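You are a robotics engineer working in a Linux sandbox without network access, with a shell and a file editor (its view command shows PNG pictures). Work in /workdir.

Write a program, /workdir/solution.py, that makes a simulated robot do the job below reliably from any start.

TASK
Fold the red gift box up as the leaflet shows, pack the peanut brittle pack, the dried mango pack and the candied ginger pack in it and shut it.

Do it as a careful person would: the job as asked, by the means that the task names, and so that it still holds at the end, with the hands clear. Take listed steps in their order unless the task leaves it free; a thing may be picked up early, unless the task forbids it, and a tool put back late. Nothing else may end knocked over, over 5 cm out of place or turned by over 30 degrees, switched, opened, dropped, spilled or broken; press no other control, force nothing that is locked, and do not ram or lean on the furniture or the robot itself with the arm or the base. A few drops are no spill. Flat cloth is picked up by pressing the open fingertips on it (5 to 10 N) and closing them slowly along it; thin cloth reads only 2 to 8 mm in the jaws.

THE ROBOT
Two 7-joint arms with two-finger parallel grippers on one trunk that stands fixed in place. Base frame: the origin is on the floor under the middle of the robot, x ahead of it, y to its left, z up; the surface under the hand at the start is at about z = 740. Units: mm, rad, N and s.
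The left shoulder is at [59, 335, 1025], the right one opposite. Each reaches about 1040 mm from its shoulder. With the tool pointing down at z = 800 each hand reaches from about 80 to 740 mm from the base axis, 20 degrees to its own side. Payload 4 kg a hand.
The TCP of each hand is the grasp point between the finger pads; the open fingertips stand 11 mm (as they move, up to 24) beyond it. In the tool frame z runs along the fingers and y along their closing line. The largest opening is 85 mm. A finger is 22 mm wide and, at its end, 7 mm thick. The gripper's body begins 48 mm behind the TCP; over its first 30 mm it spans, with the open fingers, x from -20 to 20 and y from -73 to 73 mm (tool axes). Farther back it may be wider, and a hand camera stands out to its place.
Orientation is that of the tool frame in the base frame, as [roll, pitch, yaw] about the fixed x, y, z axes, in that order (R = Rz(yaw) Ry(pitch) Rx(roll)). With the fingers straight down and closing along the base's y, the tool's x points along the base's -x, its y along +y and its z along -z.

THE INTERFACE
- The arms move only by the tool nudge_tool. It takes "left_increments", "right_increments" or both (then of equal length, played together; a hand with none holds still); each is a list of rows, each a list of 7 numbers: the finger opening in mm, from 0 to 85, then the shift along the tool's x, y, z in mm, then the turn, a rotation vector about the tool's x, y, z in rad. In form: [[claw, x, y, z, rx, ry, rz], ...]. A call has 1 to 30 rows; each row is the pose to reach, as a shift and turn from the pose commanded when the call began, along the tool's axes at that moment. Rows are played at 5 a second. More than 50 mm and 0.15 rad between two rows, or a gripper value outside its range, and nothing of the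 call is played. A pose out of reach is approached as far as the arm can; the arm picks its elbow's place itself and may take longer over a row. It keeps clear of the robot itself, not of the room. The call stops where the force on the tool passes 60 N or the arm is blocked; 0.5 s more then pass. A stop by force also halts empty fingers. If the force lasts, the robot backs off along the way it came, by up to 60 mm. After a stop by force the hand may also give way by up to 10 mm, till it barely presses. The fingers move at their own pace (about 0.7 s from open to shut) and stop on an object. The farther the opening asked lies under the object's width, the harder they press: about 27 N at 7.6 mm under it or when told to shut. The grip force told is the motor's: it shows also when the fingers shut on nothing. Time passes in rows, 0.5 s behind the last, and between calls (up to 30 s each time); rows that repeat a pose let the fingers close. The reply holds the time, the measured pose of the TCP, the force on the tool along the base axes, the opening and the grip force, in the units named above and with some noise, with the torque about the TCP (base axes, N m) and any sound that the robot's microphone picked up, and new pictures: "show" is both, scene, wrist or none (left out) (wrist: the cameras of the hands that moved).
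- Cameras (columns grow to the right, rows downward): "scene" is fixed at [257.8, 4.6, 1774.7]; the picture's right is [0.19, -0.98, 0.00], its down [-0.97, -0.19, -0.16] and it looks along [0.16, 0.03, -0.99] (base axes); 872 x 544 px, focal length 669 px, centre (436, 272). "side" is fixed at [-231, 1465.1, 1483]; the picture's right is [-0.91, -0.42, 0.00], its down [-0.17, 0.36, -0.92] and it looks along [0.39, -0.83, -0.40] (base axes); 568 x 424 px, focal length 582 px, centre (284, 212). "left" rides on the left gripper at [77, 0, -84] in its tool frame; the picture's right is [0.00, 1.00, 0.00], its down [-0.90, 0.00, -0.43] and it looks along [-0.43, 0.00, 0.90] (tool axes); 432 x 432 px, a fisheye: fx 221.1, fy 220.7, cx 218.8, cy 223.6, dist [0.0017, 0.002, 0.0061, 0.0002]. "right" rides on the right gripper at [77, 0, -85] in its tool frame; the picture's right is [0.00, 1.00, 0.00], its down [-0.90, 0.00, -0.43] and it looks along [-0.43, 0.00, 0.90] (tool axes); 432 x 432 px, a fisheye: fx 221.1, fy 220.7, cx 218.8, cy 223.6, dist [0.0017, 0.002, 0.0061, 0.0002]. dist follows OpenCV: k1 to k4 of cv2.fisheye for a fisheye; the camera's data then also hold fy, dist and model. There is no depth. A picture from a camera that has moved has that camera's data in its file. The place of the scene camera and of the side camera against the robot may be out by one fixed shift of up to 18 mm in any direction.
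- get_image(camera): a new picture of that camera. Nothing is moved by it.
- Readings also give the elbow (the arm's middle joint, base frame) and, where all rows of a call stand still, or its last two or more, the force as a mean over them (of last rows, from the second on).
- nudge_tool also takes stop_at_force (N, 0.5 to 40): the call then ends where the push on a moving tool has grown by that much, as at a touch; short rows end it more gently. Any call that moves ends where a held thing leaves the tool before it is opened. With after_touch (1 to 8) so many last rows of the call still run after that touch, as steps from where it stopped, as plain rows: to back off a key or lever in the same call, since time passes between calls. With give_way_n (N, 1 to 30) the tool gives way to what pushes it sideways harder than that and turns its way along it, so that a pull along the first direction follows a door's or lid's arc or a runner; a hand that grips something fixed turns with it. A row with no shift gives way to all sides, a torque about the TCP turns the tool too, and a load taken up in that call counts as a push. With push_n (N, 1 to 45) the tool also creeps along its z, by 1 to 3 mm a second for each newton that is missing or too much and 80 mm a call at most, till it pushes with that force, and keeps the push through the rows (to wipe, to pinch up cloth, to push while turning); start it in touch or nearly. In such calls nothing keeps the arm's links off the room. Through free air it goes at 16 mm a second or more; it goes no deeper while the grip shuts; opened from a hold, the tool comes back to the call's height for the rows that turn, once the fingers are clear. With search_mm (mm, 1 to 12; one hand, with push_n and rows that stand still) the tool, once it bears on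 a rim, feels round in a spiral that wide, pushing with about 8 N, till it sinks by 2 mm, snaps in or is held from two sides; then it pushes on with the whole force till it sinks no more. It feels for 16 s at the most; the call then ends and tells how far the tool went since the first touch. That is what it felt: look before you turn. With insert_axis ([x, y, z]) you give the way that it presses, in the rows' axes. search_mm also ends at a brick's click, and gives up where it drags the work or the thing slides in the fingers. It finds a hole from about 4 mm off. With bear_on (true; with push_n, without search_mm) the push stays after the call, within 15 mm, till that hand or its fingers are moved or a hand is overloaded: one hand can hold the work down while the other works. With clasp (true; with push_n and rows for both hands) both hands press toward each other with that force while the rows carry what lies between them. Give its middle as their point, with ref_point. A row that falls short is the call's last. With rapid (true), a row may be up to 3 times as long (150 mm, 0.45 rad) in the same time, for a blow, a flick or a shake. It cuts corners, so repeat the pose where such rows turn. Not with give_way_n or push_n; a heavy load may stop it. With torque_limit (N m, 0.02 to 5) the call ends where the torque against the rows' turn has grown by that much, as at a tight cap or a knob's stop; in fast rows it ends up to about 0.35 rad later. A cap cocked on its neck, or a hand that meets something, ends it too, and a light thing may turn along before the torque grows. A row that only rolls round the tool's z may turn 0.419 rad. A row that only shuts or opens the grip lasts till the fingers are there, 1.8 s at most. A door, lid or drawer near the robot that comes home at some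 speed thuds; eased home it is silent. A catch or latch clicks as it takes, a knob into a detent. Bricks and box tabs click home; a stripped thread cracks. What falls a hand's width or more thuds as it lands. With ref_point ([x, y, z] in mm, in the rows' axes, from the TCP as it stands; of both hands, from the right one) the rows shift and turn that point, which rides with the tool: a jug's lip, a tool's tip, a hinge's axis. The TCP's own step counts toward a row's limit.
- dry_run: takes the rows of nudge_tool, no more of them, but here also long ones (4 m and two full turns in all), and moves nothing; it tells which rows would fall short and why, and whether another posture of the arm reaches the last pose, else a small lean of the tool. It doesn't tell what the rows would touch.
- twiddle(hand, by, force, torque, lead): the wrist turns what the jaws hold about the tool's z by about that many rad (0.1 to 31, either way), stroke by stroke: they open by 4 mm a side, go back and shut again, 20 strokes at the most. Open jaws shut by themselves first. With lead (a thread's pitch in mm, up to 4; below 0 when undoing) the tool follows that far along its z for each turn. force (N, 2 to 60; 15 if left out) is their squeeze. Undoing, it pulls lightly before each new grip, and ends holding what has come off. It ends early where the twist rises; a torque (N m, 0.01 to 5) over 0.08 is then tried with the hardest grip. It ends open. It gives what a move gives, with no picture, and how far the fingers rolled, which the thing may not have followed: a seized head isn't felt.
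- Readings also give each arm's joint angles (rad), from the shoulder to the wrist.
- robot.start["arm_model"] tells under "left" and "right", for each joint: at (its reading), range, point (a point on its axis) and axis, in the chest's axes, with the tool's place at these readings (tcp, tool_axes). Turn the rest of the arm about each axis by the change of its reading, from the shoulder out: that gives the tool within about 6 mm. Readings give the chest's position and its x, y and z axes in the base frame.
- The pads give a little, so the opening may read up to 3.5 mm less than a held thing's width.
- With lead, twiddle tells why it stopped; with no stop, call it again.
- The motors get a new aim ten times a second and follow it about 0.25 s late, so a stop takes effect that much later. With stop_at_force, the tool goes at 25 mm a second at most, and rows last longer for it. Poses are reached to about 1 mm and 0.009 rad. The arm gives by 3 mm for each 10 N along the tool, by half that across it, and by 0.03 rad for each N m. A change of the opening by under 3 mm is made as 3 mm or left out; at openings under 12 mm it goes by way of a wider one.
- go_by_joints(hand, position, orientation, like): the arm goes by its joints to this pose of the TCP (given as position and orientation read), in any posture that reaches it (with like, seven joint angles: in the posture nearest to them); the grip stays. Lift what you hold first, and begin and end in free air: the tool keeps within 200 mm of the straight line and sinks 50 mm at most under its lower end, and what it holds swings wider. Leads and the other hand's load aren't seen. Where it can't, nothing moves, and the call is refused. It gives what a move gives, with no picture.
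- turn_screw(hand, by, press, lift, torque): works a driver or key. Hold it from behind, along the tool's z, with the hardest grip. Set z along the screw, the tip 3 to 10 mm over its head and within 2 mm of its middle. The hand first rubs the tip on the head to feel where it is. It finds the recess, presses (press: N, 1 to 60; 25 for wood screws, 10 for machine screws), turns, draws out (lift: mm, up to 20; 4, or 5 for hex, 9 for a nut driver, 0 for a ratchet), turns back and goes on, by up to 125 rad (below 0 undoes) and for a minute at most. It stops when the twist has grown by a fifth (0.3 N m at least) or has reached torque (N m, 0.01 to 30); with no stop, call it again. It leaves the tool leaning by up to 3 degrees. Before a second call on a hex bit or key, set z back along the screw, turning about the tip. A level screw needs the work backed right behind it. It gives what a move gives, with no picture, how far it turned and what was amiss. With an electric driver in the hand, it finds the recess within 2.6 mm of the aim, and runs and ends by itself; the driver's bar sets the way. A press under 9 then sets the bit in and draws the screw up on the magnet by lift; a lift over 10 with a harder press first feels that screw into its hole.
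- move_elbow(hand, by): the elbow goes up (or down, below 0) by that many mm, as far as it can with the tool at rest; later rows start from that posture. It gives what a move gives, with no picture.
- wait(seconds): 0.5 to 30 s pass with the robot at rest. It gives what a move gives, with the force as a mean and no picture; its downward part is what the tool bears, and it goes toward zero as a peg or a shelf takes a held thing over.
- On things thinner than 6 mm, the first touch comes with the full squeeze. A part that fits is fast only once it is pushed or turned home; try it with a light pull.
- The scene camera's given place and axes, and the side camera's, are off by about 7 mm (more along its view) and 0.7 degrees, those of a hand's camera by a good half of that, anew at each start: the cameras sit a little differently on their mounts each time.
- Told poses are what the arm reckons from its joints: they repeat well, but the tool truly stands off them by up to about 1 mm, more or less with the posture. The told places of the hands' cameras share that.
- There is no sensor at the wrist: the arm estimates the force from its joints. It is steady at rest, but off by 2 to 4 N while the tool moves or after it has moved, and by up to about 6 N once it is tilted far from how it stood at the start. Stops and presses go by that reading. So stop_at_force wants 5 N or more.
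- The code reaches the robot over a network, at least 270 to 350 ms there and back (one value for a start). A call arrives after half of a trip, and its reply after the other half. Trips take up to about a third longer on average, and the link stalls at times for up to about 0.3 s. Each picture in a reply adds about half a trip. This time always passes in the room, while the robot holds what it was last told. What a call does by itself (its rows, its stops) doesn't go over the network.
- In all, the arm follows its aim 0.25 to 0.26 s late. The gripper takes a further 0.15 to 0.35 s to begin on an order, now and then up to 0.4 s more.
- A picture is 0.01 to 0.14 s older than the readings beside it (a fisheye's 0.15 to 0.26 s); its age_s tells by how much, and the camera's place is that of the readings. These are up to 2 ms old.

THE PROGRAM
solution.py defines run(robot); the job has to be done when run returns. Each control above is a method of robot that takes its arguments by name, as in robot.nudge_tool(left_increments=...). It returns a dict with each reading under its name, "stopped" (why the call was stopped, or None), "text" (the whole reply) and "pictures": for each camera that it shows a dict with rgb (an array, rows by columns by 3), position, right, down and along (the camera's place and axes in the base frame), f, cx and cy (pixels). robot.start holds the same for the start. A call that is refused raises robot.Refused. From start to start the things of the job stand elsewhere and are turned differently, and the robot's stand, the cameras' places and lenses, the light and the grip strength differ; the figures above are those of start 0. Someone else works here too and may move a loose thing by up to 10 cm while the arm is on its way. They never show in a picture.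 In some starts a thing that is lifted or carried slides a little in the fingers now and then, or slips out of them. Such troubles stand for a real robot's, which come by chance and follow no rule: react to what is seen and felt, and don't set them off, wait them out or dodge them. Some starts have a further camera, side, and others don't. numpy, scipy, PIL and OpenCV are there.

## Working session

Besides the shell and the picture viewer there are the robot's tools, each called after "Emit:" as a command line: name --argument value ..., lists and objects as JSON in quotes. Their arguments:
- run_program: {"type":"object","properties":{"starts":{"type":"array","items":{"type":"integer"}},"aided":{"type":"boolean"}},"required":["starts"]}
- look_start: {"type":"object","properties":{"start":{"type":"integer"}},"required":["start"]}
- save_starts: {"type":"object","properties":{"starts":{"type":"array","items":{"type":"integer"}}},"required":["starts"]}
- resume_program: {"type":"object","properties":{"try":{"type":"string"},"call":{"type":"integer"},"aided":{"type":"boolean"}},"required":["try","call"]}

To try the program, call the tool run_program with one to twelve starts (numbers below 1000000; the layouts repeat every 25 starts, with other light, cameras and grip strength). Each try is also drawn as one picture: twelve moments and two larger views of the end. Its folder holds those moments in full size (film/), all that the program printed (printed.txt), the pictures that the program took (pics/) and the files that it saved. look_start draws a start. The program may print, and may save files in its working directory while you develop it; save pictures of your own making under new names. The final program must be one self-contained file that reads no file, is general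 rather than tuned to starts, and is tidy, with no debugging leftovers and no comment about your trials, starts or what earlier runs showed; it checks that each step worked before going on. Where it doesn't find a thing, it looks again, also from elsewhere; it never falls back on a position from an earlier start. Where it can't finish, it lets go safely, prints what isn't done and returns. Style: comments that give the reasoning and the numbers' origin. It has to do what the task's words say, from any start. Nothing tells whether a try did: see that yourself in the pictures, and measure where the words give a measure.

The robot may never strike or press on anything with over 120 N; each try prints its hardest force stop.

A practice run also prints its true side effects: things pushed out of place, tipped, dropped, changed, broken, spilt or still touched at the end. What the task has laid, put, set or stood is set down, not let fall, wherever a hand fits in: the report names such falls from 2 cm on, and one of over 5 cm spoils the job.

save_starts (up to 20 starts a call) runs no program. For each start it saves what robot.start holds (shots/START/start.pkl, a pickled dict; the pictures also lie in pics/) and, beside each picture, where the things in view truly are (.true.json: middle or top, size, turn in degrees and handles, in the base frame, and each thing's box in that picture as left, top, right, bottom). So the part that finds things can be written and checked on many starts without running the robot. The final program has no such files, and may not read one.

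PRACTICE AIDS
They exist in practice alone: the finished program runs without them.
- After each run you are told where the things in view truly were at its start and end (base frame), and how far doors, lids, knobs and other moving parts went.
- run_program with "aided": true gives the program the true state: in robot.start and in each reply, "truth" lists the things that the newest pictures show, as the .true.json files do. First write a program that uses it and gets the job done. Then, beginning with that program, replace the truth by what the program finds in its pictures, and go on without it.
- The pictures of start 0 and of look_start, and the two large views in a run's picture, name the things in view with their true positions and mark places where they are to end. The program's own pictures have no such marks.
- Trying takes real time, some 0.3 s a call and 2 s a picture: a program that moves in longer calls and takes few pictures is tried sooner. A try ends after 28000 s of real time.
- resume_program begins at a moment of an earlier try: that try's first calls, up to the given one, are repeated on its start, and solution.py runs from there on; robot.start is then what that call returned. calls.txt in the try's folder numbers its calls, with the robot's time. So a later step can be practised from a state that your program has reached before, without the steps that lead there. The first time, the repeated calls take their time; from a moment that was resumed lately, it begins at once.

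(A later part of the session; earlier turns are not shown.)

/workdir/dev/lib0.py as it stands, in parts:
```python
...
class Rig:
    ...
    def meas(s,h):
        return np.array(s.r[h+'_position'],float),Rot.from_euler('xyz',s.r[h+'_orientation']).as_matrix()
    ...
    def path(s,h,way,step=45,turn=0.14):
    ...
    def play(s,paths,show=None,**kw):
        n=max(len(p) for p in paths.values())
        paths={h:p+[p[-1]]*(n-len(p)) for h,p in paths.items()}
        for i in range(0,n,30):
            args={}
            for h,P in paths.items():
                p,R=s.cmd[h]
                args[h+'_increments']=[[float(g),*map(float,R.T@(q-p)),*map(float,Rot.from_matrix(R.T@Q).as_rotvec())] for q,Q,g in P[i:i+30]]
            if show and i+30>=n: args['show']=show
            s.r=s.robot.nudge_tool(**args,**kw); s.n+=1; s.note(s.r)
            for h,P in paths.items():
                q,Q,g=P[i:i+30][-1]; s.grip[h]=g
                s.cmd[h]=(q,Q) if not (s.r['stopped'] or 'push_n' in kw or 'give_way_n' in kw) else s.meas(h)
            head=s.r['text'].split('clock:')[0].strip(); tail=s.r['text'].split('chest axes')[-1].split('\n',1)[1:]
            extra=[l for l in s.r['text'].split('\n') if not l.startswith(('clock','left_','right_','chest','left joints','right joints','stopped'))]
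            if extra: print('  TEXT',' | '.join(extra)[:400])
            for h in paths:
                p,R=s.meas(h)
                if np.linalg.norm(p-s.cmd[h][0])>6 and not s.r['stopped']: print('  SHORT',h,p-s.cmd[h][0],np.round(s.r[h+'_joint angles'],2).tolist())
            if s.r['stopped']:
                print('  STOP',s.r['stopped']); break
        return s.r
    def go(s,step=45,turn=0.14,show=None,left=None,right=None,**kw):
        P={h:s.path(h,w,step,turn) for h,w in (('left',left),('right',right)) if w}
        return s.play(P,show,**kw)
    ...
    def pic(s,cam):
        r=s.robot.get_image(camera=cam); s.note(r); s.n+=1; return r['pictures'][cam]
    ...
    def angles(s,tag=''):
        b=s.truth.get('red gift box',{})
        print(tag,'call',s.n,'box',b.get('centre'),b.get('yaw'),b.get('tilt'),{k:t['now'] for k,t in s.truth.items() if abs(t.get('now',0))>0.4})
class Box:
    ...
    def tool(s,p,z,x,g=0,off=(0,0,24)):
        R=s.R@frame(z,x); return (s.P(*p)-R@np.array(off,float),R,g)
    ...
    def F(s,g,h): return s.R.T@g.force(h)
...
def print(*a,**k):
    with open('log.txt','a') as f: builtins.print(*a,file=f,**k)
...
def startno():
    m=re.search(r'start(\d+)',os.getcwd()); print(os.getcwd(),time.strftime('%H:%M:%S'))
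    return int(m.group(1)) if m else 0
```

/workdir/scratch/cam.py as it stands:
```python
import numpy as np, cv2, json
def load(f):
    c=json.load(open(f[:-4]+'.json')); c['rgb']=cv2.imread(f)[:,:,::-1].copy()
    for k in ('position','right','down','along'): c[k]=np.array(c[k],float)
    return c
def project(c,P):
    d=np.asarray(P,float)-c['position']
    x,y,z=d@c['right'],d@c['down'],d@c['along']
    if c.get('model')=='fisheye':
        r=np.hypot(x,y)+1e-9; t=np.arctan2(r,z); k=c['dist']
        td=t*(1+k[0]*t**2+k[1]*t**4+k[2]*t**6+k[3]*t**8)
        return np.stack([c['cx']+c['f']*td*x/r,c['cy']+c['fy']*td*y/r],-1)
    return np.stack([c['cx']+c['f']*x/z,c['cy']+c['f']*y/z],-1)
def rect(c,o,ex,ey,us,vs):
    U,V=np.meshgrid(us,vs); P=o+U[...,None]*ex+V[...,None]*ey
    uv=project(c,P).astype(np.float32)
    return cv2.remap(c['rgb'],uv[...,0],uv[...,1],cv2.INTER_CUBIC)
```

Emit:
run_program --starts '[0,25,50,75,100,125]' --aided true

```text
start 0: the program ran to its end; ended at 21 s after 13 calls; force stops 0; side effects: gift box is still touched; picture: runs/008_start0/film.png
truly, at the start (base frame, mm): red gift box middle [404.0, 297.0, 741.0], turned -175.0 degrees; peanut brittle pack middle [481.0, -138.0, 758.0], turned 163.0 degrees; red gift box inside top [404.0, 295.0, 743.0], turned -175.0 degrees; dried mango pack middle [459.0, -213.0, 758.0], turned 163.0 degrees; candied ginger pack middle [436.0, -288.0, 758.0], turned 163.0 degrees; red gift box left back ear middle [527.0, 209.0, 741.0], turned to 0.0 degrees (shut 90.0, open 0.0); red gift box left side middle [519.0, 306.0, 741.0], turned to 0.0 degrees (shut 90.0, open 0.0); sweets board middle [459.0, -213.0, 744.0], turned 163.0 degrees; red gift box back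 wall middle [412.0, 199.0, 741.0], turned to -0.0 degrees (shut 90.0, open 0.0); red gift box left lid wing middle [524.0, 112.0, 741.0], turned to 0.0 degrees (shut 90.0, open 0.0); gift box leaflet middle [726.0, 165.0, 873.0], turned -91.0 degrees; red gift box lid middle [419.0, 106.0, 741.0], turned to -0.0 degrees (shut 90.0, open 0.0); red gift box left front ear middle [511.0, 406.0, 741.0], turned to -0.0 degrees (shut 90.0, open 0.0); red gift box front wall middle [396.0, 395.0, 741.0], turned to -0.0 degrees (shut 90.0, open 0.0); red gift box lid flap middle [426.0, 18.0, 741.0], turned to 0.0 degrees (shut 90.0, open 0.0); red gift box right back ear middle [297.0, 191.0, 741.0], turned to 0.0 degrees (shut 90.0, open 0.0)
truly, at the end (base frame, mm): red gift box middle [403.0, 301.0, 741.0], turned -175.0 degrees; peanut brittle pack middle [481.0, -138.0, 758.0], turned 163.0 degrees; red gift box inside top [403.0, 299.0, 743.0], turned -175.0 degrees; dried mango pack middle [459.0, -213.0, 758.0], turned 163.0 degrees; candied ginger pack middle [436.0, -288.0, 758.0], turned 163.0 degrees; red gift box left side middle [518.0, 310.0, 745.0], turned to 8.4 degrees (shut 90.0, open 0.0); red gift box right side middle [288.0, 291.0, 742.0], turned to 0.0 degrees (shut 90.0, open 0.0); red gift box back wall middle [411.0, 203.0, 741.0], turned to 0.0 degrees (shut 90.0, open 0.0); red gift box left back ear middle [525.0, 212.0, 745.0], turned to 0.0 degrees (shut 90.0, open 0.0); red gift box right back ear middle [296.0, 194.0, 742.0], turned to 0.0 degrees (shut 90.0, open 0.0); red gift box left front ear middle [510.0, 409.0, 745.0], turned to 0.0 degrees (shut 90.0, open 0.0); red gift box front wall middle [395.0, 399.0, 742.0], turned to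 0.0 degrees (shut 90.0, open 0.0); red gift box right front ear middle [280.0, 391.0, 742.0], turned to 0.0 degrees (shut 90.0, open 0.0); red gift box wall top middle [393.0, 426.0, 742.0], turned to -0.0 degrees (shut 90.0, open 0.0); red gift box lid middle [418.0, 110.0, 742.0], turned to -0.0 degrees (shut 90.0, open 0.0); red gift box inner wall middle [391.0, 453.0, 742.0], turned to -0.0 degrees (shut 90.0, open 0.0)
truly, parts that move: red gift box left back ear turns from 90 (shut) to 0 (open) degrees: 0 at the start, 0 to 0 on the way, 0 at the end; red gift box left side turns from 90 (shut) to 0 (open) degrees: 0 at the start, 0 to 21.2 on the way, 8.4 at the end; red gift box back wall turns from 90 (shut) to 0 (open) degrees: -0 at the start, -0 to -0 on the way, 0 at the end; red gift box left lid wing turns from 90 (shut) to 0 (open) degrees: 0 at the start, 0 to 0 on the way, 0 at the end; red gift box lid turns from 90 (shut) to 0 (open) degrees: -0 at the start, -0 to -0 on the way, -0 at the end; red gift box left front ear turns from 90 (shut) to 0 (open) degrees: -0 at the start, -0 to -0 on the way, 0 at the end; red gift box front wall turns from 90 (shut) to 0 (open) degrees: -0 at the start, -0 to -0 on the way, 0 at the end; red gift box lid flap turns from 90 (shut) to 0 (open) degrees: 0 at the start, 0 to 0 on the way, 0 at the end

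start 25: the program ran to its end; ended at 13 s after 7 calls; force stops 0; side effects: gift box is still touched; picture: runs/008_start25/film.png
truly, at the start (base frame, mm): red gift box middle [404.0, 297.0, 741.0], turned -175.0 degrees; peanut brittle pack middle [481.0, -138.0, 758.0], turned 163.0 degrees; red gift box inside top [404.0, 296.0, 743.0], turned -175.0 degrees; dried mango pack middle [459.0, -213.0, 758.0], turned 163.0 degrees; candied ginger pack middle [436.0, -288.0, 758.0], turned 163.0 degrees; sweets board middle [459.0, -213.0, 744.0], turned 163.0 degrees; red gift box left back ear middle [527.0, 209.0, 741.0], turned to 0.0 degrees (shut 90.0, open 0.0); red gift box back wall middle [412.0, 199.0, 741.0], turned to -0.0 degrees (shut 90.0, open 0.0); red gift box left side middle [519.0, 306.0, 741.0], turned to 0.0 degrees (shut 90.0, open 0.0); gift box leaflet middle [726.0, 165.0, 873.0], turned -91.0 degrees; red gift box left lid wing middle [524.0, 112.0, 741.0], turned to 0.0 degrees (shut 90.0, open 0.0); red gift box lid middle [419.0, 107.0, 741.0], turned to -0.0 degrees (shut 90.0, open 0.0); red gift box lid flap middle [426.0, 18.0, 741.0], turned to 0.0 degrees (shut 90.0, open 0.0); red gift box left front ear middle [511.0, 406.0, 741.0], turned to -0.0 degrees (shut 90.0, open 0.0); yellow t-shirt middle [741.0, -267.0, 772.0], its own corners (two of the hem, then the upper outer ends) [[639.0, -294.0, 742.0], [728.0, -308.0, 741.0], [814.0, -339.0, 743.0], [703.0, -173.0, 741.0]], the middle of its top edge [837.0, -233.0, 749.0], 23% lying open; red gift box front wall middle [396.0, 395.0, 741.0], turned to -0.0 degrees (shut 90.0, open 0.0)
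truly, at the end (base frame, mm): red gift box middle [403.0, 301.0, 741.0], turned -175.0 degrees; peanut brittle pack middle [481.0, -138.0, 758.0], turned 163.0 degrees; red gift box inside top [403.0, 299.0, 743.0], turned -175.0 degrees; dried mango pack middle [459.0, -213.0, 758.0], turned 163.0 degrees; candied ginger pack middle [436.0, -288.0, 758.0], turned 163.0 degrees; red gift box left side middle [518.0, 310.0, 747.0], turned to 12.4 degrees (shut 90.0, open 0.0); red gift box right side middle [288.0, 291.0, 742.0], turned to 0.0 degrees (shut 90.0, open 0.0); red gift box back wall middle [411.0, 203.0, 741.0], turned to 0.0 degrees (shut 90.0, open 0.0); red gift box left back ear middle [525.0, 212.0, 747.0], turned to 0.0 degrees (shut 90.0, open 0.0); red gift box right back ear middle [296.0, 194.0, 742.0], turned to 0.1 degrees (shut 90.0, open 0.0); red gift box left front ear middle [510.0, 409.0, 747.0], turned to 0.0 degrees (shut 90.0, open 0.0); red gift box front wall middle [395.0, 398.0, 742.0], turned to 0.0 degrees (shut 90.0, open 0.0); red gift box right front ear middle [280.0, 391.0, 742.0], turned to 0.0 degrees (shut 90.0, open 0.0); red gift box wall top middle [393.0, 426.0, 742.0], turned to -0.0 degrees (shut 90.0, open 0.0); red gift box lid middle [418.0, 110.0, 742.0], turned to -0.0 degrees (shut 90.0, open 0.0); red gift box inner wall middle [391.0, 453.0, 742.0], turned to -0.0 degrees (shut 90.0, open 0.0)
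truly, parts that move: red gift box left back ear turns from 90 (shut) to 0 (open) degrees: 0 at the start, 0 to 0 on the way, 0 at the end; red gift box back wall turns from 90 (shut) to 0 (open) degrees: -0 at the start, -0 to -0 on the way, 0 at the end; red gift box left side turns from 90 (shut) to 0 (open) degrees: 0 at the start, 0 to 12.4 on the way, 12.4 at the end; red gift box left lid wing turns from 90 (shut) to 0 (open) degrees: 0 at the start, 0 to 0 on the way, 0 at the end; red gift box lid turns from 90 (shut) to 0 (open) degrees: -0 at the start, -0 to -0 on the way, -0 at the end; red gift box lid flap turns from 90 (shut) to 0 (open) degrees: 0 at the start, 0 to 0 on the way, 0 at the end; red gift box left front ear turns from 90 (shut) to 0 (open) degrees: -0 at the start, -0 to -0 on the way, 0 at the end; red gift box front wall turns from 90 (shut) to 0 (open) degrees: -0 at the start, -0 to -0 on the way, 0 at the end

start 50: the program ran to its end; ended at 19 s after 13 calls; force stops 0; side effects: gift box is still touched; picture: runs/008_start50/film.png
truly, at the start (base frame, mm): red gift box middle [404.0, 297.0, 741.0], turned -175.0 degrees; peanut brittle pack middle [481.0, -138.0, 758.0], turned 163.0 degrees; red gift box inside top [404.0, 296.0, 743.0], turned -175.0 degrees; dried mango pack middle [459.0, -213.0, 758.0], turned 163.0 degrees; candied ginger pack middle [436.0, -288.0, 758.0], turned 163.0 degrees; sweets board middle [459.0, -213.0, 744.0], turned 163.0 degrees; red gift box left back ear middle [527.0, 209.0, 741.0], turned to 0.0 degrees (shut 90.0, open 0.0); red gift box left side middle [519.0, 306.0, 741.0], turned to 0.0 degrees (shut 90.0, open 0.0); red gift box back wall middle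 [412.0, 199.0, 741.0], turned to -0.0 degrees (shut 90.0, open 0.0); red gift box left lid wing middle [524.0, 112.0, 741.0], turned to 0.0 degrees (shut 90.0, open 0.0); gift box leaflet middle [726.0, 165.0, 873.0], turned -91.0 degrees; red gift box lid middle [419.0, 107.0, 741.0], turned to -0.0 degrees (shut 90.0, open 0.0); yellow t-shirt middle [741.0, -267.0, 772.0], its own corners (two of the hem, then the upper outer ends) [[639.0, -294.0, 742.0], [728.0, -308.0, 741.0], [814.0, -339.0, 743.0], [703.0, -173.0, 741.0]], the middle of its top edge [837.0, -233.0, 749.0], 23% lying open; red gift box left front ear middle [511.0, 406.0, 741.0], turned to -0.0 degrees (shut 90.0, open 0.0); red gift box front wall middle [396.0, 395.0, 741.0], turned to -0.0 degrees (shut 90.0, open 0.0); red gift box right back ear middle [297.0, 191.0, 741.0], turned to 0.0 degrees (shut 90.0, open 0.0)
truly, at the end (base frame, mm): red gift box middle [404.0, 300.0, 741.0], turned -175.0 degrees; peanut brittle pack middle [481.0, -138.0, 758.0], turned 163.0 degrees; red gift box inside top [404.0, 299.0, 743.0], turned -175.0 degrees; dried mango pack middle [459.0, -213.0, 758.0], turned 163.0 degrees; candied ginger pack middle [436.0, -288.0, 758.0], turned 163.0 degrees; red gift box left side middle [519.0, 310.0, 742.0], turned to 0.1 degrees (shut 90.0, open 0.0); red gift box right side middle [289.0, 291.0, 742.0], turned to 0.0 degrees (shut 90.0, open 0.0); red gift box back wall middle [412.0, 203.0, 742.0], turned to 0.0 degrees (shut 90.0, open 0.0); red gift box left back ear middle [527.0, 212.0, 742.0], turned to 0.0 degrees (shut 90.0, open 0.0); red gift box right back ear middle [297.0, 194.0, 742.0], turned to 0.1 degrees (shut 90.0, open 0.0); red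 gift box left front ear middle [511.0, 409.0, 742.0], turned to 0.0 degrees (shut 90.0, open 0.0); red gift box front wall middle [396.0, 398.0, 742.0], turned to 0.0 degrees (shut 90.0, open 0.0); red gift box right front ear middle [281.0, 391.0, 742.0], turned to 0.0 degrees (shut 90.0, open 0.0); red gift box wall top middle [394.0, 426.0, 742.0], turned to -0.0 degrees (shut 90.0, open 0.0); red gift box lid middle [419.0, 110.0, 742.0], turned to -0.0 degrees (shut 90.0, open 0.0); red gift box inner wall middle [392.0, 453.0, 742.0], turned to -0.0 degrees (shut 90.0, open 0.0)
truly, parts that move: red gift box left back ear turns from 90 (shut) to 0 (open) degrees: 0 at the start, 0 to 0 on the way, 0 at the end; red gift box left side turns from 90 (shut) to 0 (open) degrees: 0 at the start, 0 to 13.6 on the way, 0.1 at the end; red gift box back wall turns from 90 (shut) to 0 (open) degrees: -0 at the start, -0 to -0 on the way, 0 at the end; red gift box left lid wing turns from 90 (shut) to 0 (open) degrees: 0 at the start, 0 to 0 on the way, 0 at the end; red gift box lid turns from 90 (shut) to 0 (open) degrees: -0 at the start, -0 to -0 on the way, -0 at the end; red gift box left front ear turns from 90 (shut) to 0 (open) degrees: -0 at the start, -0 to -0 on the way, 0 at the end; red gift box front wall turns from 90 (shut) to 0 (open) degrees: -0 at the start, -0 to -0 on the way, 0 at the end; red gift box right back ear turns from 90 (shut) to 0 (open) degrees: 0 at the start, 0 to 0.1 on the way, 0.1 at the end

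start 75: the program ran to its end; ended at 20 s after 13 calls; force stops 0; side effects: gift box is still touched; picture: runs/008_start75/film.png
truly, at the start (base frame, mm): red gift box middle [404.0, 297.0, 741.0], turned -175.0 degrees; peanut brittle pack middle [481.0, -138.0, 758.0], turned 163.0 degrees; red gift box inside top [404.0, 295.0, 743.0], turned -175.0 degrees; dried mango pack middle [459.0, -213.0, 758.0], turned 163.0 degrees; candied ginger pack middle [436.0, -288.0, 758.0], turned 163.0 degrees; red gift box left side middle [519.0, 306.0, 741.0], turned to 0.0 degrees (shut 90.0, open 0.0); red gift box left back ear middle [527.0, 209.0, 741.0], turned to 0.0 degrees (shut 90.0, open 0.0); red gift box back wall middle [412.0, 199.0, 741.0], turned to -0.0 degrees (shut 90.0, open 0.0); red gift box left front ear middle [511.0, 406.0, 741.0], turned to -0.0 degrees (shut 90.0, open 0.0); sweets board middle [459.0, -213.0, 744.0], turned 163.0 degrees; red gift box front wall middle [396.0, 395.0, 741.0], turned to -0.0 degrees (shut 90.0, open 0.0); red gift box left lid wing middle [524.0, 112.0, 741.0], turned to 0.0 degrees (shut 90.0, open 0.0); gift box leaflet middle [726.0, 165.0, 873.0], turned -91.0 degrees; red gift box lid middle [419.0, 106.0, 741.0], turned to -0.0 degrees (shut 90.0, open 0.0); red gift box wall top middle [394.0, 422.0, 741.0], turned to -0.0 degrees (shut 90.0, open 0.0); red gift box lid flap middle [426.0, 18.0, 741.0], turned to 0.0 degrees (shut 90.0, open 0.0)
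truly, at the end (base frame, mm): red gift box middle [403.0, 301.0, 741.0], turned -175.0 degrees; peanut brittle pack middle [481.0, -138.0, 758.0], turned 163.0 degrees; red gift box inside top [403.0, 299.0, 743.0], turned -175.0 degrees; dried mango pack middle [459.0, -213.0, 758.0], turned 163.0 degrees; candied ginger pack middle [436.0, -288.0, 758.0], turned 163.0 degrees; red gift box left side middle [518.0, 310.0, 742.0], turned to 0.1 degrees (shut 90.0, open 0.0); red gift box right side middle [288.0, 291.0, 742.0], turned to 0.0 degrees (shut 90.0, open 0.0); red gift box back wall middle [411.0, 203.0, 742.0], turned to 0.0 degrees (shut 90.0, open 0.0); red gift box left back ear middle [526.0, 213.0, 742.0], turned to 0.0 degrees (shut 90.0, open 0.0); red gift box right back ear middle [296.0, 194.0, 742.0], turned to 0.1 degrees (shut 90.0, open 0.0); red gift box left front ear middle [510.0, 410.0, 742.0], turned to 0.0 degrees (shut 90.0, open 0.0); red gift box front wall middle [395.0, 399.0, 742.0], turned to 0.0 degrees (shut 90.0, open 0.0); red gift box right front ear middle [280.0, 391.0, 742.0], turned to 0.0 degrees (shut 90.0, open 0.0); red gift box wall top middle [393.0, 426.0, 742.0], turned to -0.0 degrees (shut 90.0, open 0.0); red gift box lid middle [419.0, 110.0, 742.0], turned to -0.0 degrees (shut 90.0, open 0.0); red gift box inner wall middle [391.0, 453.0, 742.0], turned to -0.0 degrees (shut 90.0, open 0.0)
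truly, parts that move: red gift box left side turns from 90 (shut) to 0 (open) degrees: 0 at the start, 0 to 14 on the way, 0.1 at the end; red gift box left back ear turns from 90 (shut) to 0 (open) degrees: 0 at the start, 0 to 0 on the way, 0 at the end; red gift box back wall turns from 90 (shut) to 0 (open) degrees: -0 at the start, -0 to -0 on the way, 0 at the end; red gift box left front ear turns from 90 (shut) to 0 (open) degrees: -0 at the start, -0 to -0 on the way, 0 at the end; red gift box front wall turns from 90 (shut) to 0 (open) degrees: -0 at the start, -0 to -0 on the way, 0 at the end; red gift box left lid wing turns from 90 (shut) to 0 (open) degrees: 0 at the start, 0 to 0 on the way, 0 at the end; red gift box lid turns from 90 (shut) to 0 (open) degrees: -0 at the start, -0 to -0 on the way, -0 at the end; red gift box wall top turns from 90 (shut) to 0 (open) degrees: -0 at the start, -0 to -0 on the way, -0 at the end

start 100: the program ran to its end; ended at 21 s after 13 calls; force stops 0; side effects: gift box is still touched; picture: runs/008_start100/film.png
truly, at the start (base frame, mm): red gift box middle [404.0, 297.0, 741.0], turned -175.0 degrees; peanut brittle pack middle [481.0, -138.0, 758.0], turned 163.0 degrees; red gift box inside top [404.0, 295.0, 743.0], turned -175.0 degrees; dried mango pack middle [459.0, -213.0, 758.0], turned 163.0 degrees; candied ginger pack middle [436.0, -288.0, 758.0], turned 163.0 degrees; sweets board middle [459.0, -213.0, 744.0], turned 163.0 degrees; yellow t-shirt middle [741.0, -267.0, 772.0], its own corners (two of the hem, then the upper outer ends) [[639.0, -294.0, 742.0], [728.0, -309.0, 741.0], [814.0, -339.0, 743.0], [703.0, -174.0, 741.0]], the middle of its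 top edge [837.0, -233.0, 749.0], 23% lying open; red gift box left side middle [519.0, 306.0, 741.0], turned to 0.0 degrees (shut 90.0, open 0.0); red gift box lid flap middle [426.0, 18.0, 741.0], turned to 0.0 degrees (shut 90.0, open 0.0); red gift box back wall middle [412.0, 199.0, 741.0], turned to -0.0 degrees (shut 90.0, open 0.0); red gift box front wall middle [396.0, 395.0, 741.0], turned to -0.0 degrees (shut 90.0, open 0.0); red gift box left back ear middle [527.0, 209.0, 741.0], turned to 0.0 degrees (shut 90.0, open 0.0); red gift box left front ear middle [511.0, 406.0, 741.0], turned to -0.0 degrees (shut 90.0, open 0.0); red gift box wall top middle [394.0, 422.0, 741.0], turned to -0.0 degrees (shut 90.0, open 0.0); red gift box inner wall middle [392.0, 449.0, 741.0], turned to 0.0 degrees (shut 90.0, open 0.0); red gift box right side middle [289.0, 288.0, 741.0], turned to 0.0 degrees (shut 90.0, open 0.0)
truly, at the end (base frame, mm): red gift box middle [403.0, 300.0, 741.0], turned -175.0 degrees; peanut brittle pack middle [481.0, -138.0, 758.0], turned 163.0 degrees; red gift box inside top [403.0, 298.0, 743.0], turned -175.0 degrees; dried mango pack middle [459.0, -213.0, 758.0], turned 163.0 degrees; candied ginger pack middle [436.0, -288.0, 758.0], turned 163.0 degrees; red gift box left side middle [518.0, 309.0, 744.0], turned to 5.8 degrees (shut 90.0, open 0.0); red gift box right side middle [287.0, 291.0, 742.0], turned to 0.0 degrees (shut 90.0, open 0.0); red gift box back wall middle [411.0, 202.0, 741.0], turned to 0.0 degrees (shut 90.0, open 0.0); red gift box left back ear middle [526.0, 212.0, 744.0], turned to 0.0 degrees (shut 90.0, open 0.0); red gift box right back ear middle [295.0, 193.0, 742.0], turned to 0.0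 degrees (shut 90.0, open 0.0); red gift box left front ear middle [510.0, 409.0, 744.0], turned to 0.0 degrees (shut 90.0, open 0.0); red gift box front wall middle [395.0, 398.0, 742.0], turned to 0.0 degrees (shut 90.0, open 0.0); red gift box right front ear middle [279.0, 390.0, 742.0], turned to 0.0 degrees (shut 90.0, open 0.0); red gift box wall top middle [393.0, 425.0, 742.0], turned to -0.0 degrees (shut 90.0, open 0.0); red gift box lid middle [418.0, 109.0, 742.0], turned to -0.0 degrees (shut 90.0, open 0.0); red gift box inner wall middle [390.0, 452.0, 742.0], turned to -0.0 degrees (shut 90.0, open 0.0)
truly, parts that move: red gift box left side turns from 90 (shut) to 0 (open) degrees: 0 at the start, 0 to 18.7 on the way, 5.8 at the end; red gift box lid flap turns from 90 (shut) to 0 (open) degrees: 0 at the start, 0 to 0 on the way, 0 at the end; red gift box back wall turns from 90 (shut) to 0 (open) degrees: -0 at the start, -0 to -0 on the way, 0 at the end; red gift box front wall turns from 90 (shut) to 0 (open) degrees: -0 at the start, -0 to -0 on the way, 0 at the end; red gift box left back ear turns from 90 (shut) to 0 (open) degrees: 0 at the start, 0 to 0 on the way, 0 at the end; red gift box left front ear turns from 90 (shut) to 0 (open) degrees: -0 at the start, -0 to -0 on the way, 0 at the end; red gift box wall top turns from 90 (shut) to 0 (open) degrees: -0 at the start, -0 to -0 on the way, -0 at the end; red gift box inner wall turns from 90 (shut) to 0 (open) degrees: 0 at the start, 0 to 0 on the way, -0 at the end

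start 125: the program ran to its end; ended at 32 s after 21 calls; force stops 0; side effects: gift box is still touched; picture: runs/008_start125/film.png
truly, at the start (base frame, mm): red gift box middle [404.0, 297.0, 741.0], turned -175.0 degrees; peanut brittle pack middle [481.0, -138.0, 758.0], turned 163.0 degrees; red gift box inside top [404.0, 296.0, 743.0], turned -175.0 degrees; dried mango pack middle [459.0, -213.0, 758.0], turned 163.0 degrees; candied ginger pack middle [436.0, -288.0, 758.0], turned 163.0 degrees; red gift box left side middle [519.0, 306.0, 741.0], turned to 0.0 degrees (shut 90.0, open 0.0); red gift box left front ear middle [511.0, 406.0, 741.0], turned to -0.0 degrees (shut 90.0, open 0.0); red gift box left back ear middle [527.0, 209.0, 741.0], turned to 0.0 degrees (shut 90.0, open 0.0); red gift box front wall middle [396.0, 395.0, 741.0], turned to -0.0 degrees (shut 90.0, open 0.0); gift box leaflet middle [726.0, 165.0, 873.0], turned -91.0 degrees; red gift box wall top middle [394.0, 423.0, 741.0], turned to -0.0 degrees (shut 90.0, open 0.0); red gift box back wall middle [412.0, 199.0, 741.0], turned to -0.0 degrees (shut 90.0, open 0.0); red gift box inner wall middle [392.0, 449.0, 741.0], turned to 0.0 degrees (shut 90.0, open 0.0); sweets board middle [459.0, -213.0, 744.0], turned 163.0 degrees; red gift box left lid wing middle [524.0, 112.0, 741.0], turned to 0.0 degrees (shut 90.0, open 0.0); red gift box lid middle [419.0, 107.0, 741.0], turned to -0.0 degrees (shut 90.0, open 0.0)
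truly, at the end (base frame, mm): red gift box middle [402.0, 301.0, 741.0], turned -175.0 degrees; peanut brittle pack middle [481.0, -138.0, 758.0], turned 163.0 degrees; red gift box inside top [402.0, 299.0, 743.0], turned -175.0 degrees; dried mango pack middle [459.0, -213.0, 758.0], turned 163.0 degrees; candied ginger pack middle [436.0, -288.0, 758.0], turned 163.0 degrees; red gift box left side middle [514.0, 310.0, 754.0], turned to 31.6 degrees (shut 90.0, open 0.0); red gift box right side middle [287.0, 292.0, 742.0], turned to 0.0 degrees (shut 90.0, open 0.0); red gift box back wall middle [410.0, 203.0, 741.0], turned to 0.0 degrees (shut 90.0, open 0.0); red gift box left back ear middle [522.0, 213.0, 754.0], turned to 0.0 degrees (shut 90.0, open 0.0); red gift box right back ear middle [295.0, 194.0, 742.0], turned to 0.0 degrees (shut 90.0, open 0.0); red gift box left front ear middle [506.0, 410.0, 754.0], turned to 0.0 degrees (shut 90.0, open 0.0); red gift box front wall middle [394.0, 399.0, 742.0], turned to 0.0 degrees (shut 90.0, open 0.0); red gift box right front ear middle [279.0, 391.0, 742.0], turned to 0.0 degrees (shut 90.0, open 0.0); red gift box wall top middle [392.0, 426.0, 742.0], turned to -0.0 degrees (shut 90.0, open 0.0); red gift box lid middle [418.0, 111.0, 742.0], turned to -0.0 degrees (shut 90.0, open 0.0); red gift box inner wall middle [390.0, 453.0, 742.0], turned to -0.0 degrees (shut 90.0, open 0.0)
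truly, parts that move: red gift box left side turns from 90 (shut) to 0 (open) degrees: 0 at the start, 0 to 65.5 on the way, 31.6 at the end; red gift box left front ear turns from 90 (shut) to 0 (open) degrees: -0 at the start, -0 to -0 on the way, 0 at the end; red gift box left back ear turns from 90 (shut) to 0 (open) degrees: 0 at the start, 0 to 0 on the way, 0 at the end; red gift box front wall turns from 90 (shut) to 0 (open) degrees: -0 at the start, -0 to -0 on the way, 0 at the end; red gift box wall top turns from 90 (shut) to 0 (open) degrees: -0 at the start, -0 to -0 on the way, -0 at the end; red gift box back wall turns from 90 (shut) to 0 (open) degrees: -0 at the start, -0 to -0 on the way, 0 at the end; red gift box inner wall turns from 90 (shut) to 0 (open) degrees: 0 at the start, 0 to 0 on the way, -0 at the end; red gift box left lid wing turns from 90 (shut) to 0 (open) degrees: 0 at the start, 0 to 0 on the way, 0 at the end
```

```bash
cd /workdir; for d in $(ls -d runs/008*); do cut -c1-200 $d/log.txt | grep -v "SHORT right\|STOP"; done
```

```text
/workdir/runs/008_start0 17:51:38
back 10 2
table at 0.0
hold [38.1  7.6  3.3] [ 3.   7.4 21.6]
  SHORT left [7.  0.7 3. ] [0.0, 0.77, -0.06, 1.73, 0.08, 0.62, 1.37]
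push err [-7.1 -0.1  3. ] F [-11.7  -1.3  -1.4] 2.1 [404.0, 300.0, 741.0] 10.4
  SHORT left [6.5 1.  2.1] [0.0, 0.76, -0.06, 1.73, 0.08, 0.63, 1.37]
arc 8.0 err [-6.6 -0.4  2.1] F [-10.1  -2.   -3.3] 8.4 [403.0, 300.0, 741.0] 12.6
  SHORT left [6.3 1.  1.8] [-0.0, 0.75, -0.06, 1.73, 0.08, 0.64, 1.37]
arc 14.0 err [-6.3 -0.4  1.8] F [-10.9  -1.2  -3.2] 14.0 [403.0, 300.0, 741.0] 14.6
  SHORT left [5.5 1.3 2. ] [-0.0, 0.74, -0.07, 1.73, 0.08, 0.65, 1.37]
arc 20.0 err [-5.6 -0.8  2. ] F [-9.6 -3.3 -2.9] 21.1 [403.0, 300.0, 741.0] 16.6
arc 40.0 err [0.6 0.1 0.1] F [-0.6  0.1 -2.1] 8.4 [403.0, 301.0, 741.0] 19.9
/workdir/runs/008_start100 17:51:00
pad 6 2
table at 0.5653853276177188
hold [39.1  8.1  3.2] [ 2.3  7.1 18.6]
push err [-3.6 -0.2  0.6] F [-8.5 -0.8  1.9] -0.0 [403.0, 299.0, 741.0] 10.5
arc 8.0 err [-3.6 -0.4 -0.1] F [-8.5 -0.8  0.6] 6.5 [403.0, 300.0, 741.0] 12.7
arc 14.0 err [-3.5 -0.4 -0.4] F [-7.5 -1.6 -0.2] 12.1 [403.0, 300.0, 741.0] 14.8
arc 20.0 err [-3.1 -0.6 -0.4] F [-7.3 -1.2 -0.4] 18.7 [403.0, 300.0, 741.0] 16.9
arc 40.0 err [ 1.6  0.3 -0.9] F [ 2.4 -0.5 -0.6] 5.8 [403.0, 300.0, 741.0] 20.3
/workdir/runs/008_start125 17:50:57
pad 10 2
table at -1.634614672382213
hold [38.   6.9  3.3] [ 2.2  4.4 21.6]
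  SHORT left [6.8 0.5 2.3] [-0.32, 0.88, -0.59, 1.7, 0.6, 0.83, 0.94]
push err [-6.8  0.1  2.3] F [-11.2  -2.4   0.2] 0.0 [402.0, 301.0, 741.0] 10.2
  SHORT left [6.6 0.7 1.3] [-0.33, 0.87, -0.6, 1.7, 0.59, 0.84, 0.94]
arc 8.0 err [-6.6 -0.1  1.3] F [-11.1  -2.4  -1. ] 5.9 [402.0, 301.0, 741.0] 12.2
  SHORT left [6.5 0.8 0.6] [-0.33, 0.87, -0.6, 1.7, 0.58, 0.85, 0.95]
arc 14.0 err [-6.6 -0.2  0.6] F [-11.1  -2.3  -1.2] 11.3 [402.0, 301.0, 741.0] 14.0
  SHORT left [6.1 0.7 1.1] [-0.34, 0.86, -0.61, 1.7, 0.58, 0.86, 0.95]
arc 20.0 err [-6.1 -0.1  1.1] F [-10.5  -3.   -1.2] 18.4 [402.0, 301.0, 741.0] 15.9
arc 40.0 err [-5.3  0.2  1.8] F [-8.9 -3.5  2.1] 36.5 [402.0, 301.0, 741.0] 19.1
  SHORT left [6.8 0.4 4.9] [-0.36, 0.77, -0.64, 1.77, 0.55, 0.87, 0.94]
arc 70 err [-6.8  0.2  4.9] F [-8.7 -1.8  7.2] 59.0 [402.0, 301.0, 741.0] 21.5
  SHORT left [8.  0.5 7.8] [-0.37, 0.76, -0.66, 1.8, 0.57, 0.86, 0.92]
top 80 err [-8.   0.2  7.8] F [-10.   -2.1  12.2] 65.5 [402.0, 301.0, 741.0] 23.1
back err [-0.   0.7  0.4] F [-0.5 -1.8  0.3] 31.6 [402.0, 301.0, 741.0] 25.6
later err [-0.2  0.6  0.3] F [-0.4 -1.7  0.2] 31.6 [402.0, 301.0, 741.0] 31.9
17:52:48
/workdir/runs/008_start25 17:50:58
back 10 8
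table at -0.7999999999999545
hold [38.4  6.8  2.9] [ 1.5  4.  21.8]
  SHORT left [6.2 1.  2.7] [-0.3, 0.86, -0.55, 1.71, 0.63, 0.73, 0.92]
push err [-6.3 -0.4  2.7] F [-12.8  -1.    0.7] 1.7 [403.0, 300.0, 741.0] 10.2
arc 40.0 err [0.7 0.1 0.1] F [-0.3  2.1  0.8] 12.4 [403.0, 301.0, 741.0] 12.5
/workdir/runs/008_start50 17:51:33
side 6 2
table at -0.20000000000004547
hold [38.9  7.8  3.2] [ 4.8  6.3 24.9]
  SHORT left [6.1 0.3 2.3] [-0.21, 0.83, -0.4, 1.69, 0.48, 0.7, 2.62]
push err [-6.1  0.2  2.3] F [-8.8  0.4 -3. ] 1.1 [405.0, 300.0, 741.0] 9.4
arc 8.0 err [-5.4 -0.5  1.8] F [-11.2  -1.6  -2.5] 8.0 [404.0, 300.0, 741.0] 11.5
arc 14.0 err [-5.3 -0.4  1.2] F [-10.1  -1.1  -3.3] 13.6 [404.0, 300.0, 741.0] 13.4
arc 20.0 err [ 1.2  0.4 -0.2] F [-1.9 -0.1 -1.6] 0.1 [404.0, 300.0, 741.0] 15.3
arc 40.0 err [ 1.2 -0.2  0.3] F [-2.   1.  -2.6] 0.1 [404.0, 300.0, 741.0] 18.7
/workdir/runs/008_start75 17:50:58
side 10 2
table at -0.5
hold [38.4  7.4  3.4] [ 3.9  3.7 23. ]
  SHORT left [7.9 1.5 2.7] [-0.39, 0.92, -0.72, 1.7, 0.81, 0.82, 2.35]
push err [-8.  -0.8  2.7] F [-13.4  -0.   -1.9] 1.8 [403.0, 300.0, 741.0] 9.9
  SHORT left [7.3 2.  2.2] [-0.4, 0.91, -0.72, 1.7, 0.8, 0.83, 2.36]
arc 8.0 err [-7.4 -1.3  2.2] F [-13.4  -0.1  -4. ] 8.2 [403.0, 301.0, 741.0] 12.0
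  SHORT left [7.1 1.8 1.9] [-0.4, 0.9, -0.73, 1.7, 0.79, 0.84, 2.36]
arc 14.0 err [-7.2 -1.2  1.9] F [-13.5  -1.8  -3.4] 14.0 [403.0, 301.0, 741.0] 13.9
arc 20.0 err [0.5 0.4 0.2] F [ 2.2 -0.2 -1.3] 0.1 [403.0, 301.0, 741.0] 15.8
arc 40.0 err [0.2 0.3 0. ] F [-0.1  0.2 -2.6] 0.1 [403.0, 301.0, 741.0] 19.0
```

```bash
cd /workdir; python3 - <<'EOF'
import sys; sys.path.insert(0,'scratch')
from cam import *
S=0.3
us=np.arange(750,-550,-1/S); vs=np.arange(1000,100,-1/S)
tiles=[]
for s in range(25):
    im=rect(load(f'shots/{s}/pics/000_scene.png'),np.array([0,0,742.]),np.array([0,1,0.]),np.array([1,0,0.]),us,vs)[:,:,::-1].copy()
    for x in (200,400,600,800):
        cv2.line(im,(0,int((1000-x)*S)),(12,int((1000-x)*S)),(255,0,0),1)
        for y in (-400,-200,0,200,400,600): cv2.circle(im,(int((750-y)*S),int((1000-x)*S)),2 if y else 3,(255,0,0),-1)
    cv2.putText(im,str(s),(5,22),0,0.8,(0,255,255),2); tiles.append(im)
cv2.imwrite('scratch/m.png',np.vstack([np.hstack(tiles[i:i+5]) for i in range(0,25,5)]))
EOF
```

```text
(no output)
```

View /workdir/scratch/m.png

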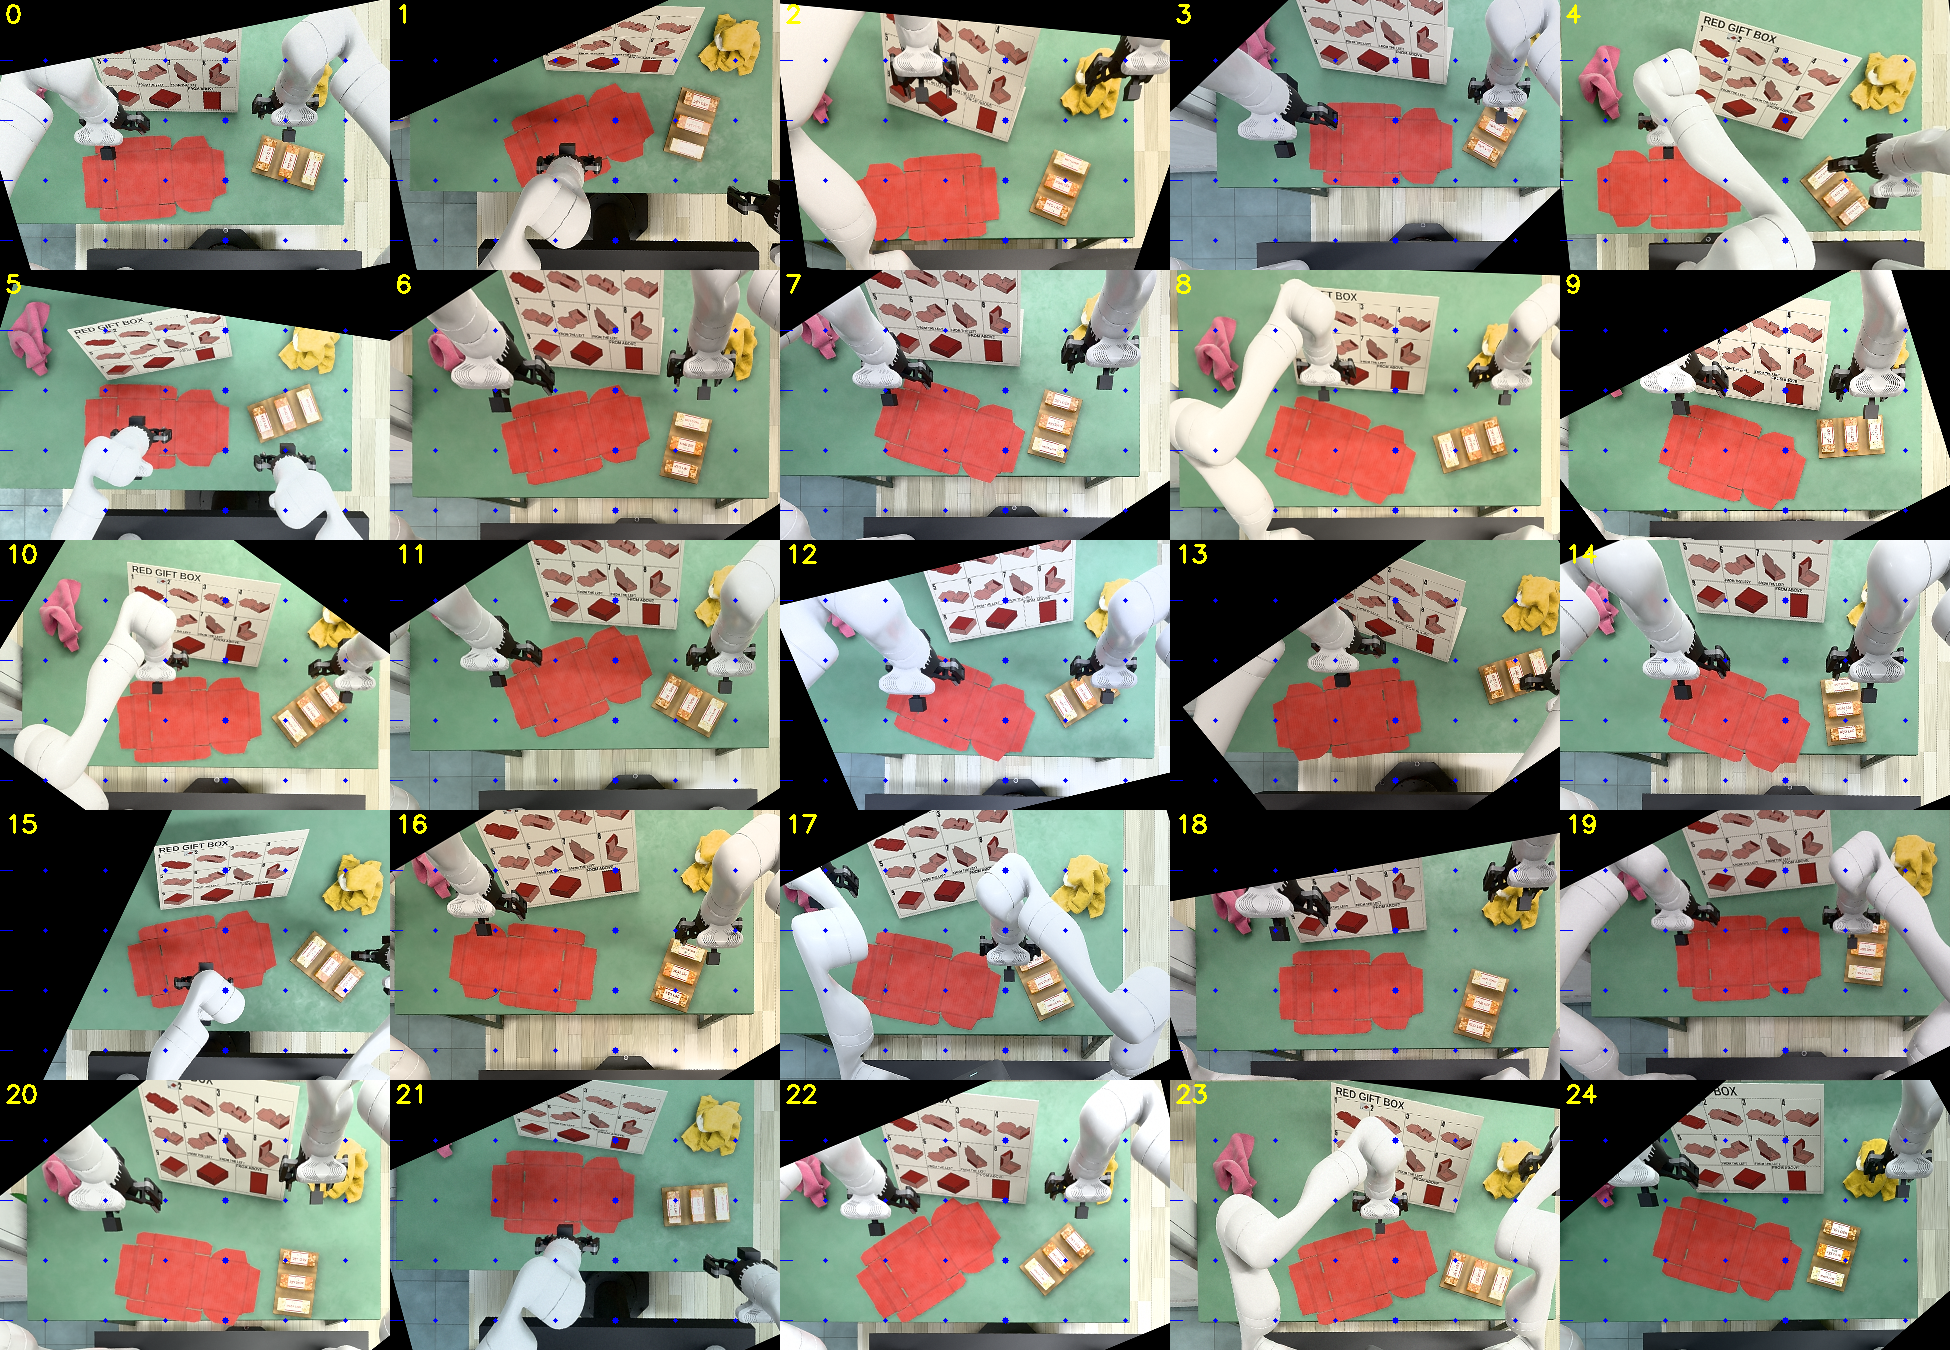

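```bash
cd /workdir/dev; sed -i 's/>6 and not s.r/>18 and not s.r/; s/print(.  STOP.,s.r\[.stopped.\])/print("  STOP",s.r["stopped"][:75])/' lib0.py; cat > e2.py <<'EOF'
def run(robot):
    g=Rig(robot); B=Box(g); v=startno()
    D=[0,0,-1]; rad=np.radians
    T=lambda x,z:B.tool((-x-7,0,z),D,[0,1,0])
    Z=[0,-0.42,-0.9]; X=[1,0,0]
    g.go(left=[T(150,150),T(150,8),T(150,8),T(150,8)],right=[B.tool((40,100,150),Z,X),B.tool((40,20,9),Z,X)])
    g.go(left=[T(150,0)],right=[B.tool((40,20,-14),Z,X)]*3)
    def look(tag,name='left side'):
        g.pic('left'); p,R=g.meas('left'); print(tag,'err',B.R.T@(p-g.cmd['left'][0]),'F',B.F(g,'left'),g.truth[name]['now'],g.truth['red gift box']['centre'],g.r['clock'])
    def arc(a,r,dz=0): return T(91.5+r*np.cos(rad(a)),dz+r*np.sin(rad(a)))
    g.go(left=[arc(0,38,-2.5)]*2,step=4)
    a0=0
    for a1 in (30,45,60):
        g.go(left=[arc(a,38,-2.5) for a in np.arange(a0+5,a1+1,5)]); look('arc %.1f'%a1); a0=a1
    g.go(left=[T(135,40),T(155,30),T(155,3)],step=12); look('released')
    if g.truth['left side']['now']<6: return
    g.go(left=[T(138,3)]+[arc(a,r) for a,r in ((15,41),(25,40),(35,39),(45,38),(55,38),(65,38))],step=10); look('65')
    for top in (90,105,120,135,150):
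        g.go(left=[arc(a,38,1.5) for a in range(75,top+1,15)]); look('top %d'%top)
        g.go(left=[arc(a,38,1.5) for a in range(top,74,-15)]+[T(140,36)],step=12); look('back')
        if g.truth['left side']['now']>84: break
    # the front ear of this side
    def ear(a,r=42,z=15):
        a=rad(a); n=np.array([-np.cos(a),-np.sin(a),0]); d=np.array([np.sin(a),-np.cos(a),0])
        return B.tool(np.array([-91.5,-70.8,z])+d*r+n*12.5,D,[0,1,0])
    g.go(left=[T(140,36),B.tool((-135,-113,15),D,[0,1,0])])
    for top in (60,90,110,130):
        g.go(left=[ear(a) for a in range(0 if top==60 else 50,top+1,10)]); look('ear top %d'%top,'left front ear'); print('   side',g.truth['left side']['now'])
        g.go(left=[ear(a) for a in range(top,9 if top==60 else 39,-10)]); look('back','left front ear');  print('   side',g.truth['left side']['now'])
    g.r=robot.wait(seconds=10); g.pic('left'); g.angles('later')
    print(time.strftime('%H:%M:%S'))
EOF
cat lib0.py e2.py > ../solution.py
```

```text
(no output)
```

Emit:
run_program --starts '[25]' --aided true

```text
start 25: the program ran to its end; ended at 79 s after 52 calls; force stops 0; side effects: gift box is still touched; gift box left front ear is still touched; picture: runs/009_start25/film.png
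truly, at the start (base frame, mm): red gift box middle [404.0, 297.0, 741.0], turned -175.0 degrees; peanut brittle pack middle [481.0, -138.0, 758.0], turned 163.0 degrees; red gift box inside top [404.0, 296.0, 743.0], turned -175.0 degrees; dried mango pack middle [459.0, -213.0, 758.0], turned 163.0 degrees; candied ginger pack middle [436.0, -288.0, 758.0], turned 163.0 degrees; sweets board middle [459.0, -213.0, 744.0], turned 163.0 degrees; red gift box left back ear middle [527.0, 209.0, 741.0], turned to 0.0 degrees (shut 90.0, open 0.0); red gift box back wall middle [412.0, 199.0, 741.0], turned to -0.0 degrees (shut 90.0, open 0.0); red gift box left side middle [519.0, 306.0, 741.0], turned to 0.0 degrees (shut 90.0, open 0.0); gift box leaflet middle [726.0, 165.0, 873.0], turned -91.0 degrees; red gift box left lid wing middle [524.0, 112.0, 741.0], turned to 0.0 degrees (shut 90.0, open 0.0); red gift box lid middle [419.0, 107.0, 741.0], turned to -0.0 degrees (shut 90.0, open 0.0); red gift box lid flap middle [426.0, 18.0, 741.0], turned to 0.0 degrees (shut 90.0, open 0.0); red gift box left front ear middle [511.0, 406.0, 741.0], turned to -0.0 degrees (shut 90.0, open 0.0); yellow t-shirt middle [741.0, -267.0, 772.0], its own corners (two of the hem, then the upper outer ends) [[639.0, -294.0, 742.0], [728.0, -308.0, 741.0], [814.0, -339.0, 743.0], [703.0, -173.0, 741.0]], the middle of its top edge [837.0, -233.0, 749.0], 23% lying open; red gift box front wall middle [396.0, 395.0, 741.0], turned to -0.0 degrees (shut 90.0, open 0.0)
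truly, at the end (base frame, mm): red gift box middle [404.0, 302.0, 741.0], turned -175.0 degrees; peanut brittle pack middle [481.0, -138.0, 758.0], turned 163.0 degrees; red gift box inside top [404.0, 300.0, 743.0], turned -175.0 degrees; dried mango pack middle [459.0, -213.0, 758.0], turned 163.0 degrees; candied ginger pack middle [436.0, -288.0, 758.0], turned 163.0 degrees; red gift box left front ear middle [503.0, 394.0, 774.0], turned to 64.4 degrees (shut 90.0, open 0.0); red gift box back wall middle [412.0, 204.0, 741.0], turned to 0.0 degrees (shut 90.0, open 0.0); red gift box front wall middle [395.0, 400.0, 742.0], turned to 0.0 degrees (shut 90.0, open 0.0); red gift box wall top middle [393.0, 427.0, 742.0], turned to -0.0 degrees (shut 90.0, open 0.0); red gift box right side middle [288.0, 292.0, 742.0], turned to 0.0 degrees (shut 90.0, open 0.0); red gift box inner wall middle [391.0, 454.0, 742.0], turned to -0.0 degrees (shut 90.0, open 0.0); red gift box right back ear middle [297.0, 195.0, 742.0], turned to 0.0 degrees (shut 90.0, open 0.0); red gift box left side middle [518.0, 312.0, 748.0], turned to 16.6 degrees (shut 90.0, open 0.0); red gift box right front ear middle [280.0, 392.0, 742.0], turned to 0.0 degrees (shut 90.0, open 0.0); red gift box lid middle [420.0, 111.0, 741.0], turned to -0.0 degrees (shut 90.0, open 0.0); red gift box left back ear middle [526.0, 214.0, 748.0], turned to 0.0 degrees (shut 90.0, open 0.0)
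truly, parts that move: red gift box left back ear turns from 90 (shut) to 0 (open) degrees: 0 at the start, 0 to 0 on the way, 0 at the end; red gift box back wall turns from 90 (shut) to 0 (open) degrees: -0 at the start, -0 to -0 on the way, 0 at the end; red gift box left side turns from 90 (shut) to 0 (open) degrees: 0 at the start, 0 to 94.6 on the way, 16.6 at the end; red gift box left lid wing turns from 90 (shut) to 0 (open) degrees: 0 at the start, 0 to 0 on the way, 0 at the end; red gift box lid turns from 90 (shut) to 0 (open) degrees: -0 at the start, -0 to -0 on the way, -0 at the end; red gift box lid flap turns from 90 (shut) to 0 (open) degrees: 0 at the start, 0 to 0 on the way, 0 at the end; red gift box left front ear turns from 90 (shut) to 0 (open) degrees: -0 at the start, -0 to 124 on the way, 64.4 at the end; red gift box front wall turns from 90 (shut) to 0 (open) degrees: -0 at the start, -0 to -0 on the way, 0 at the end
```

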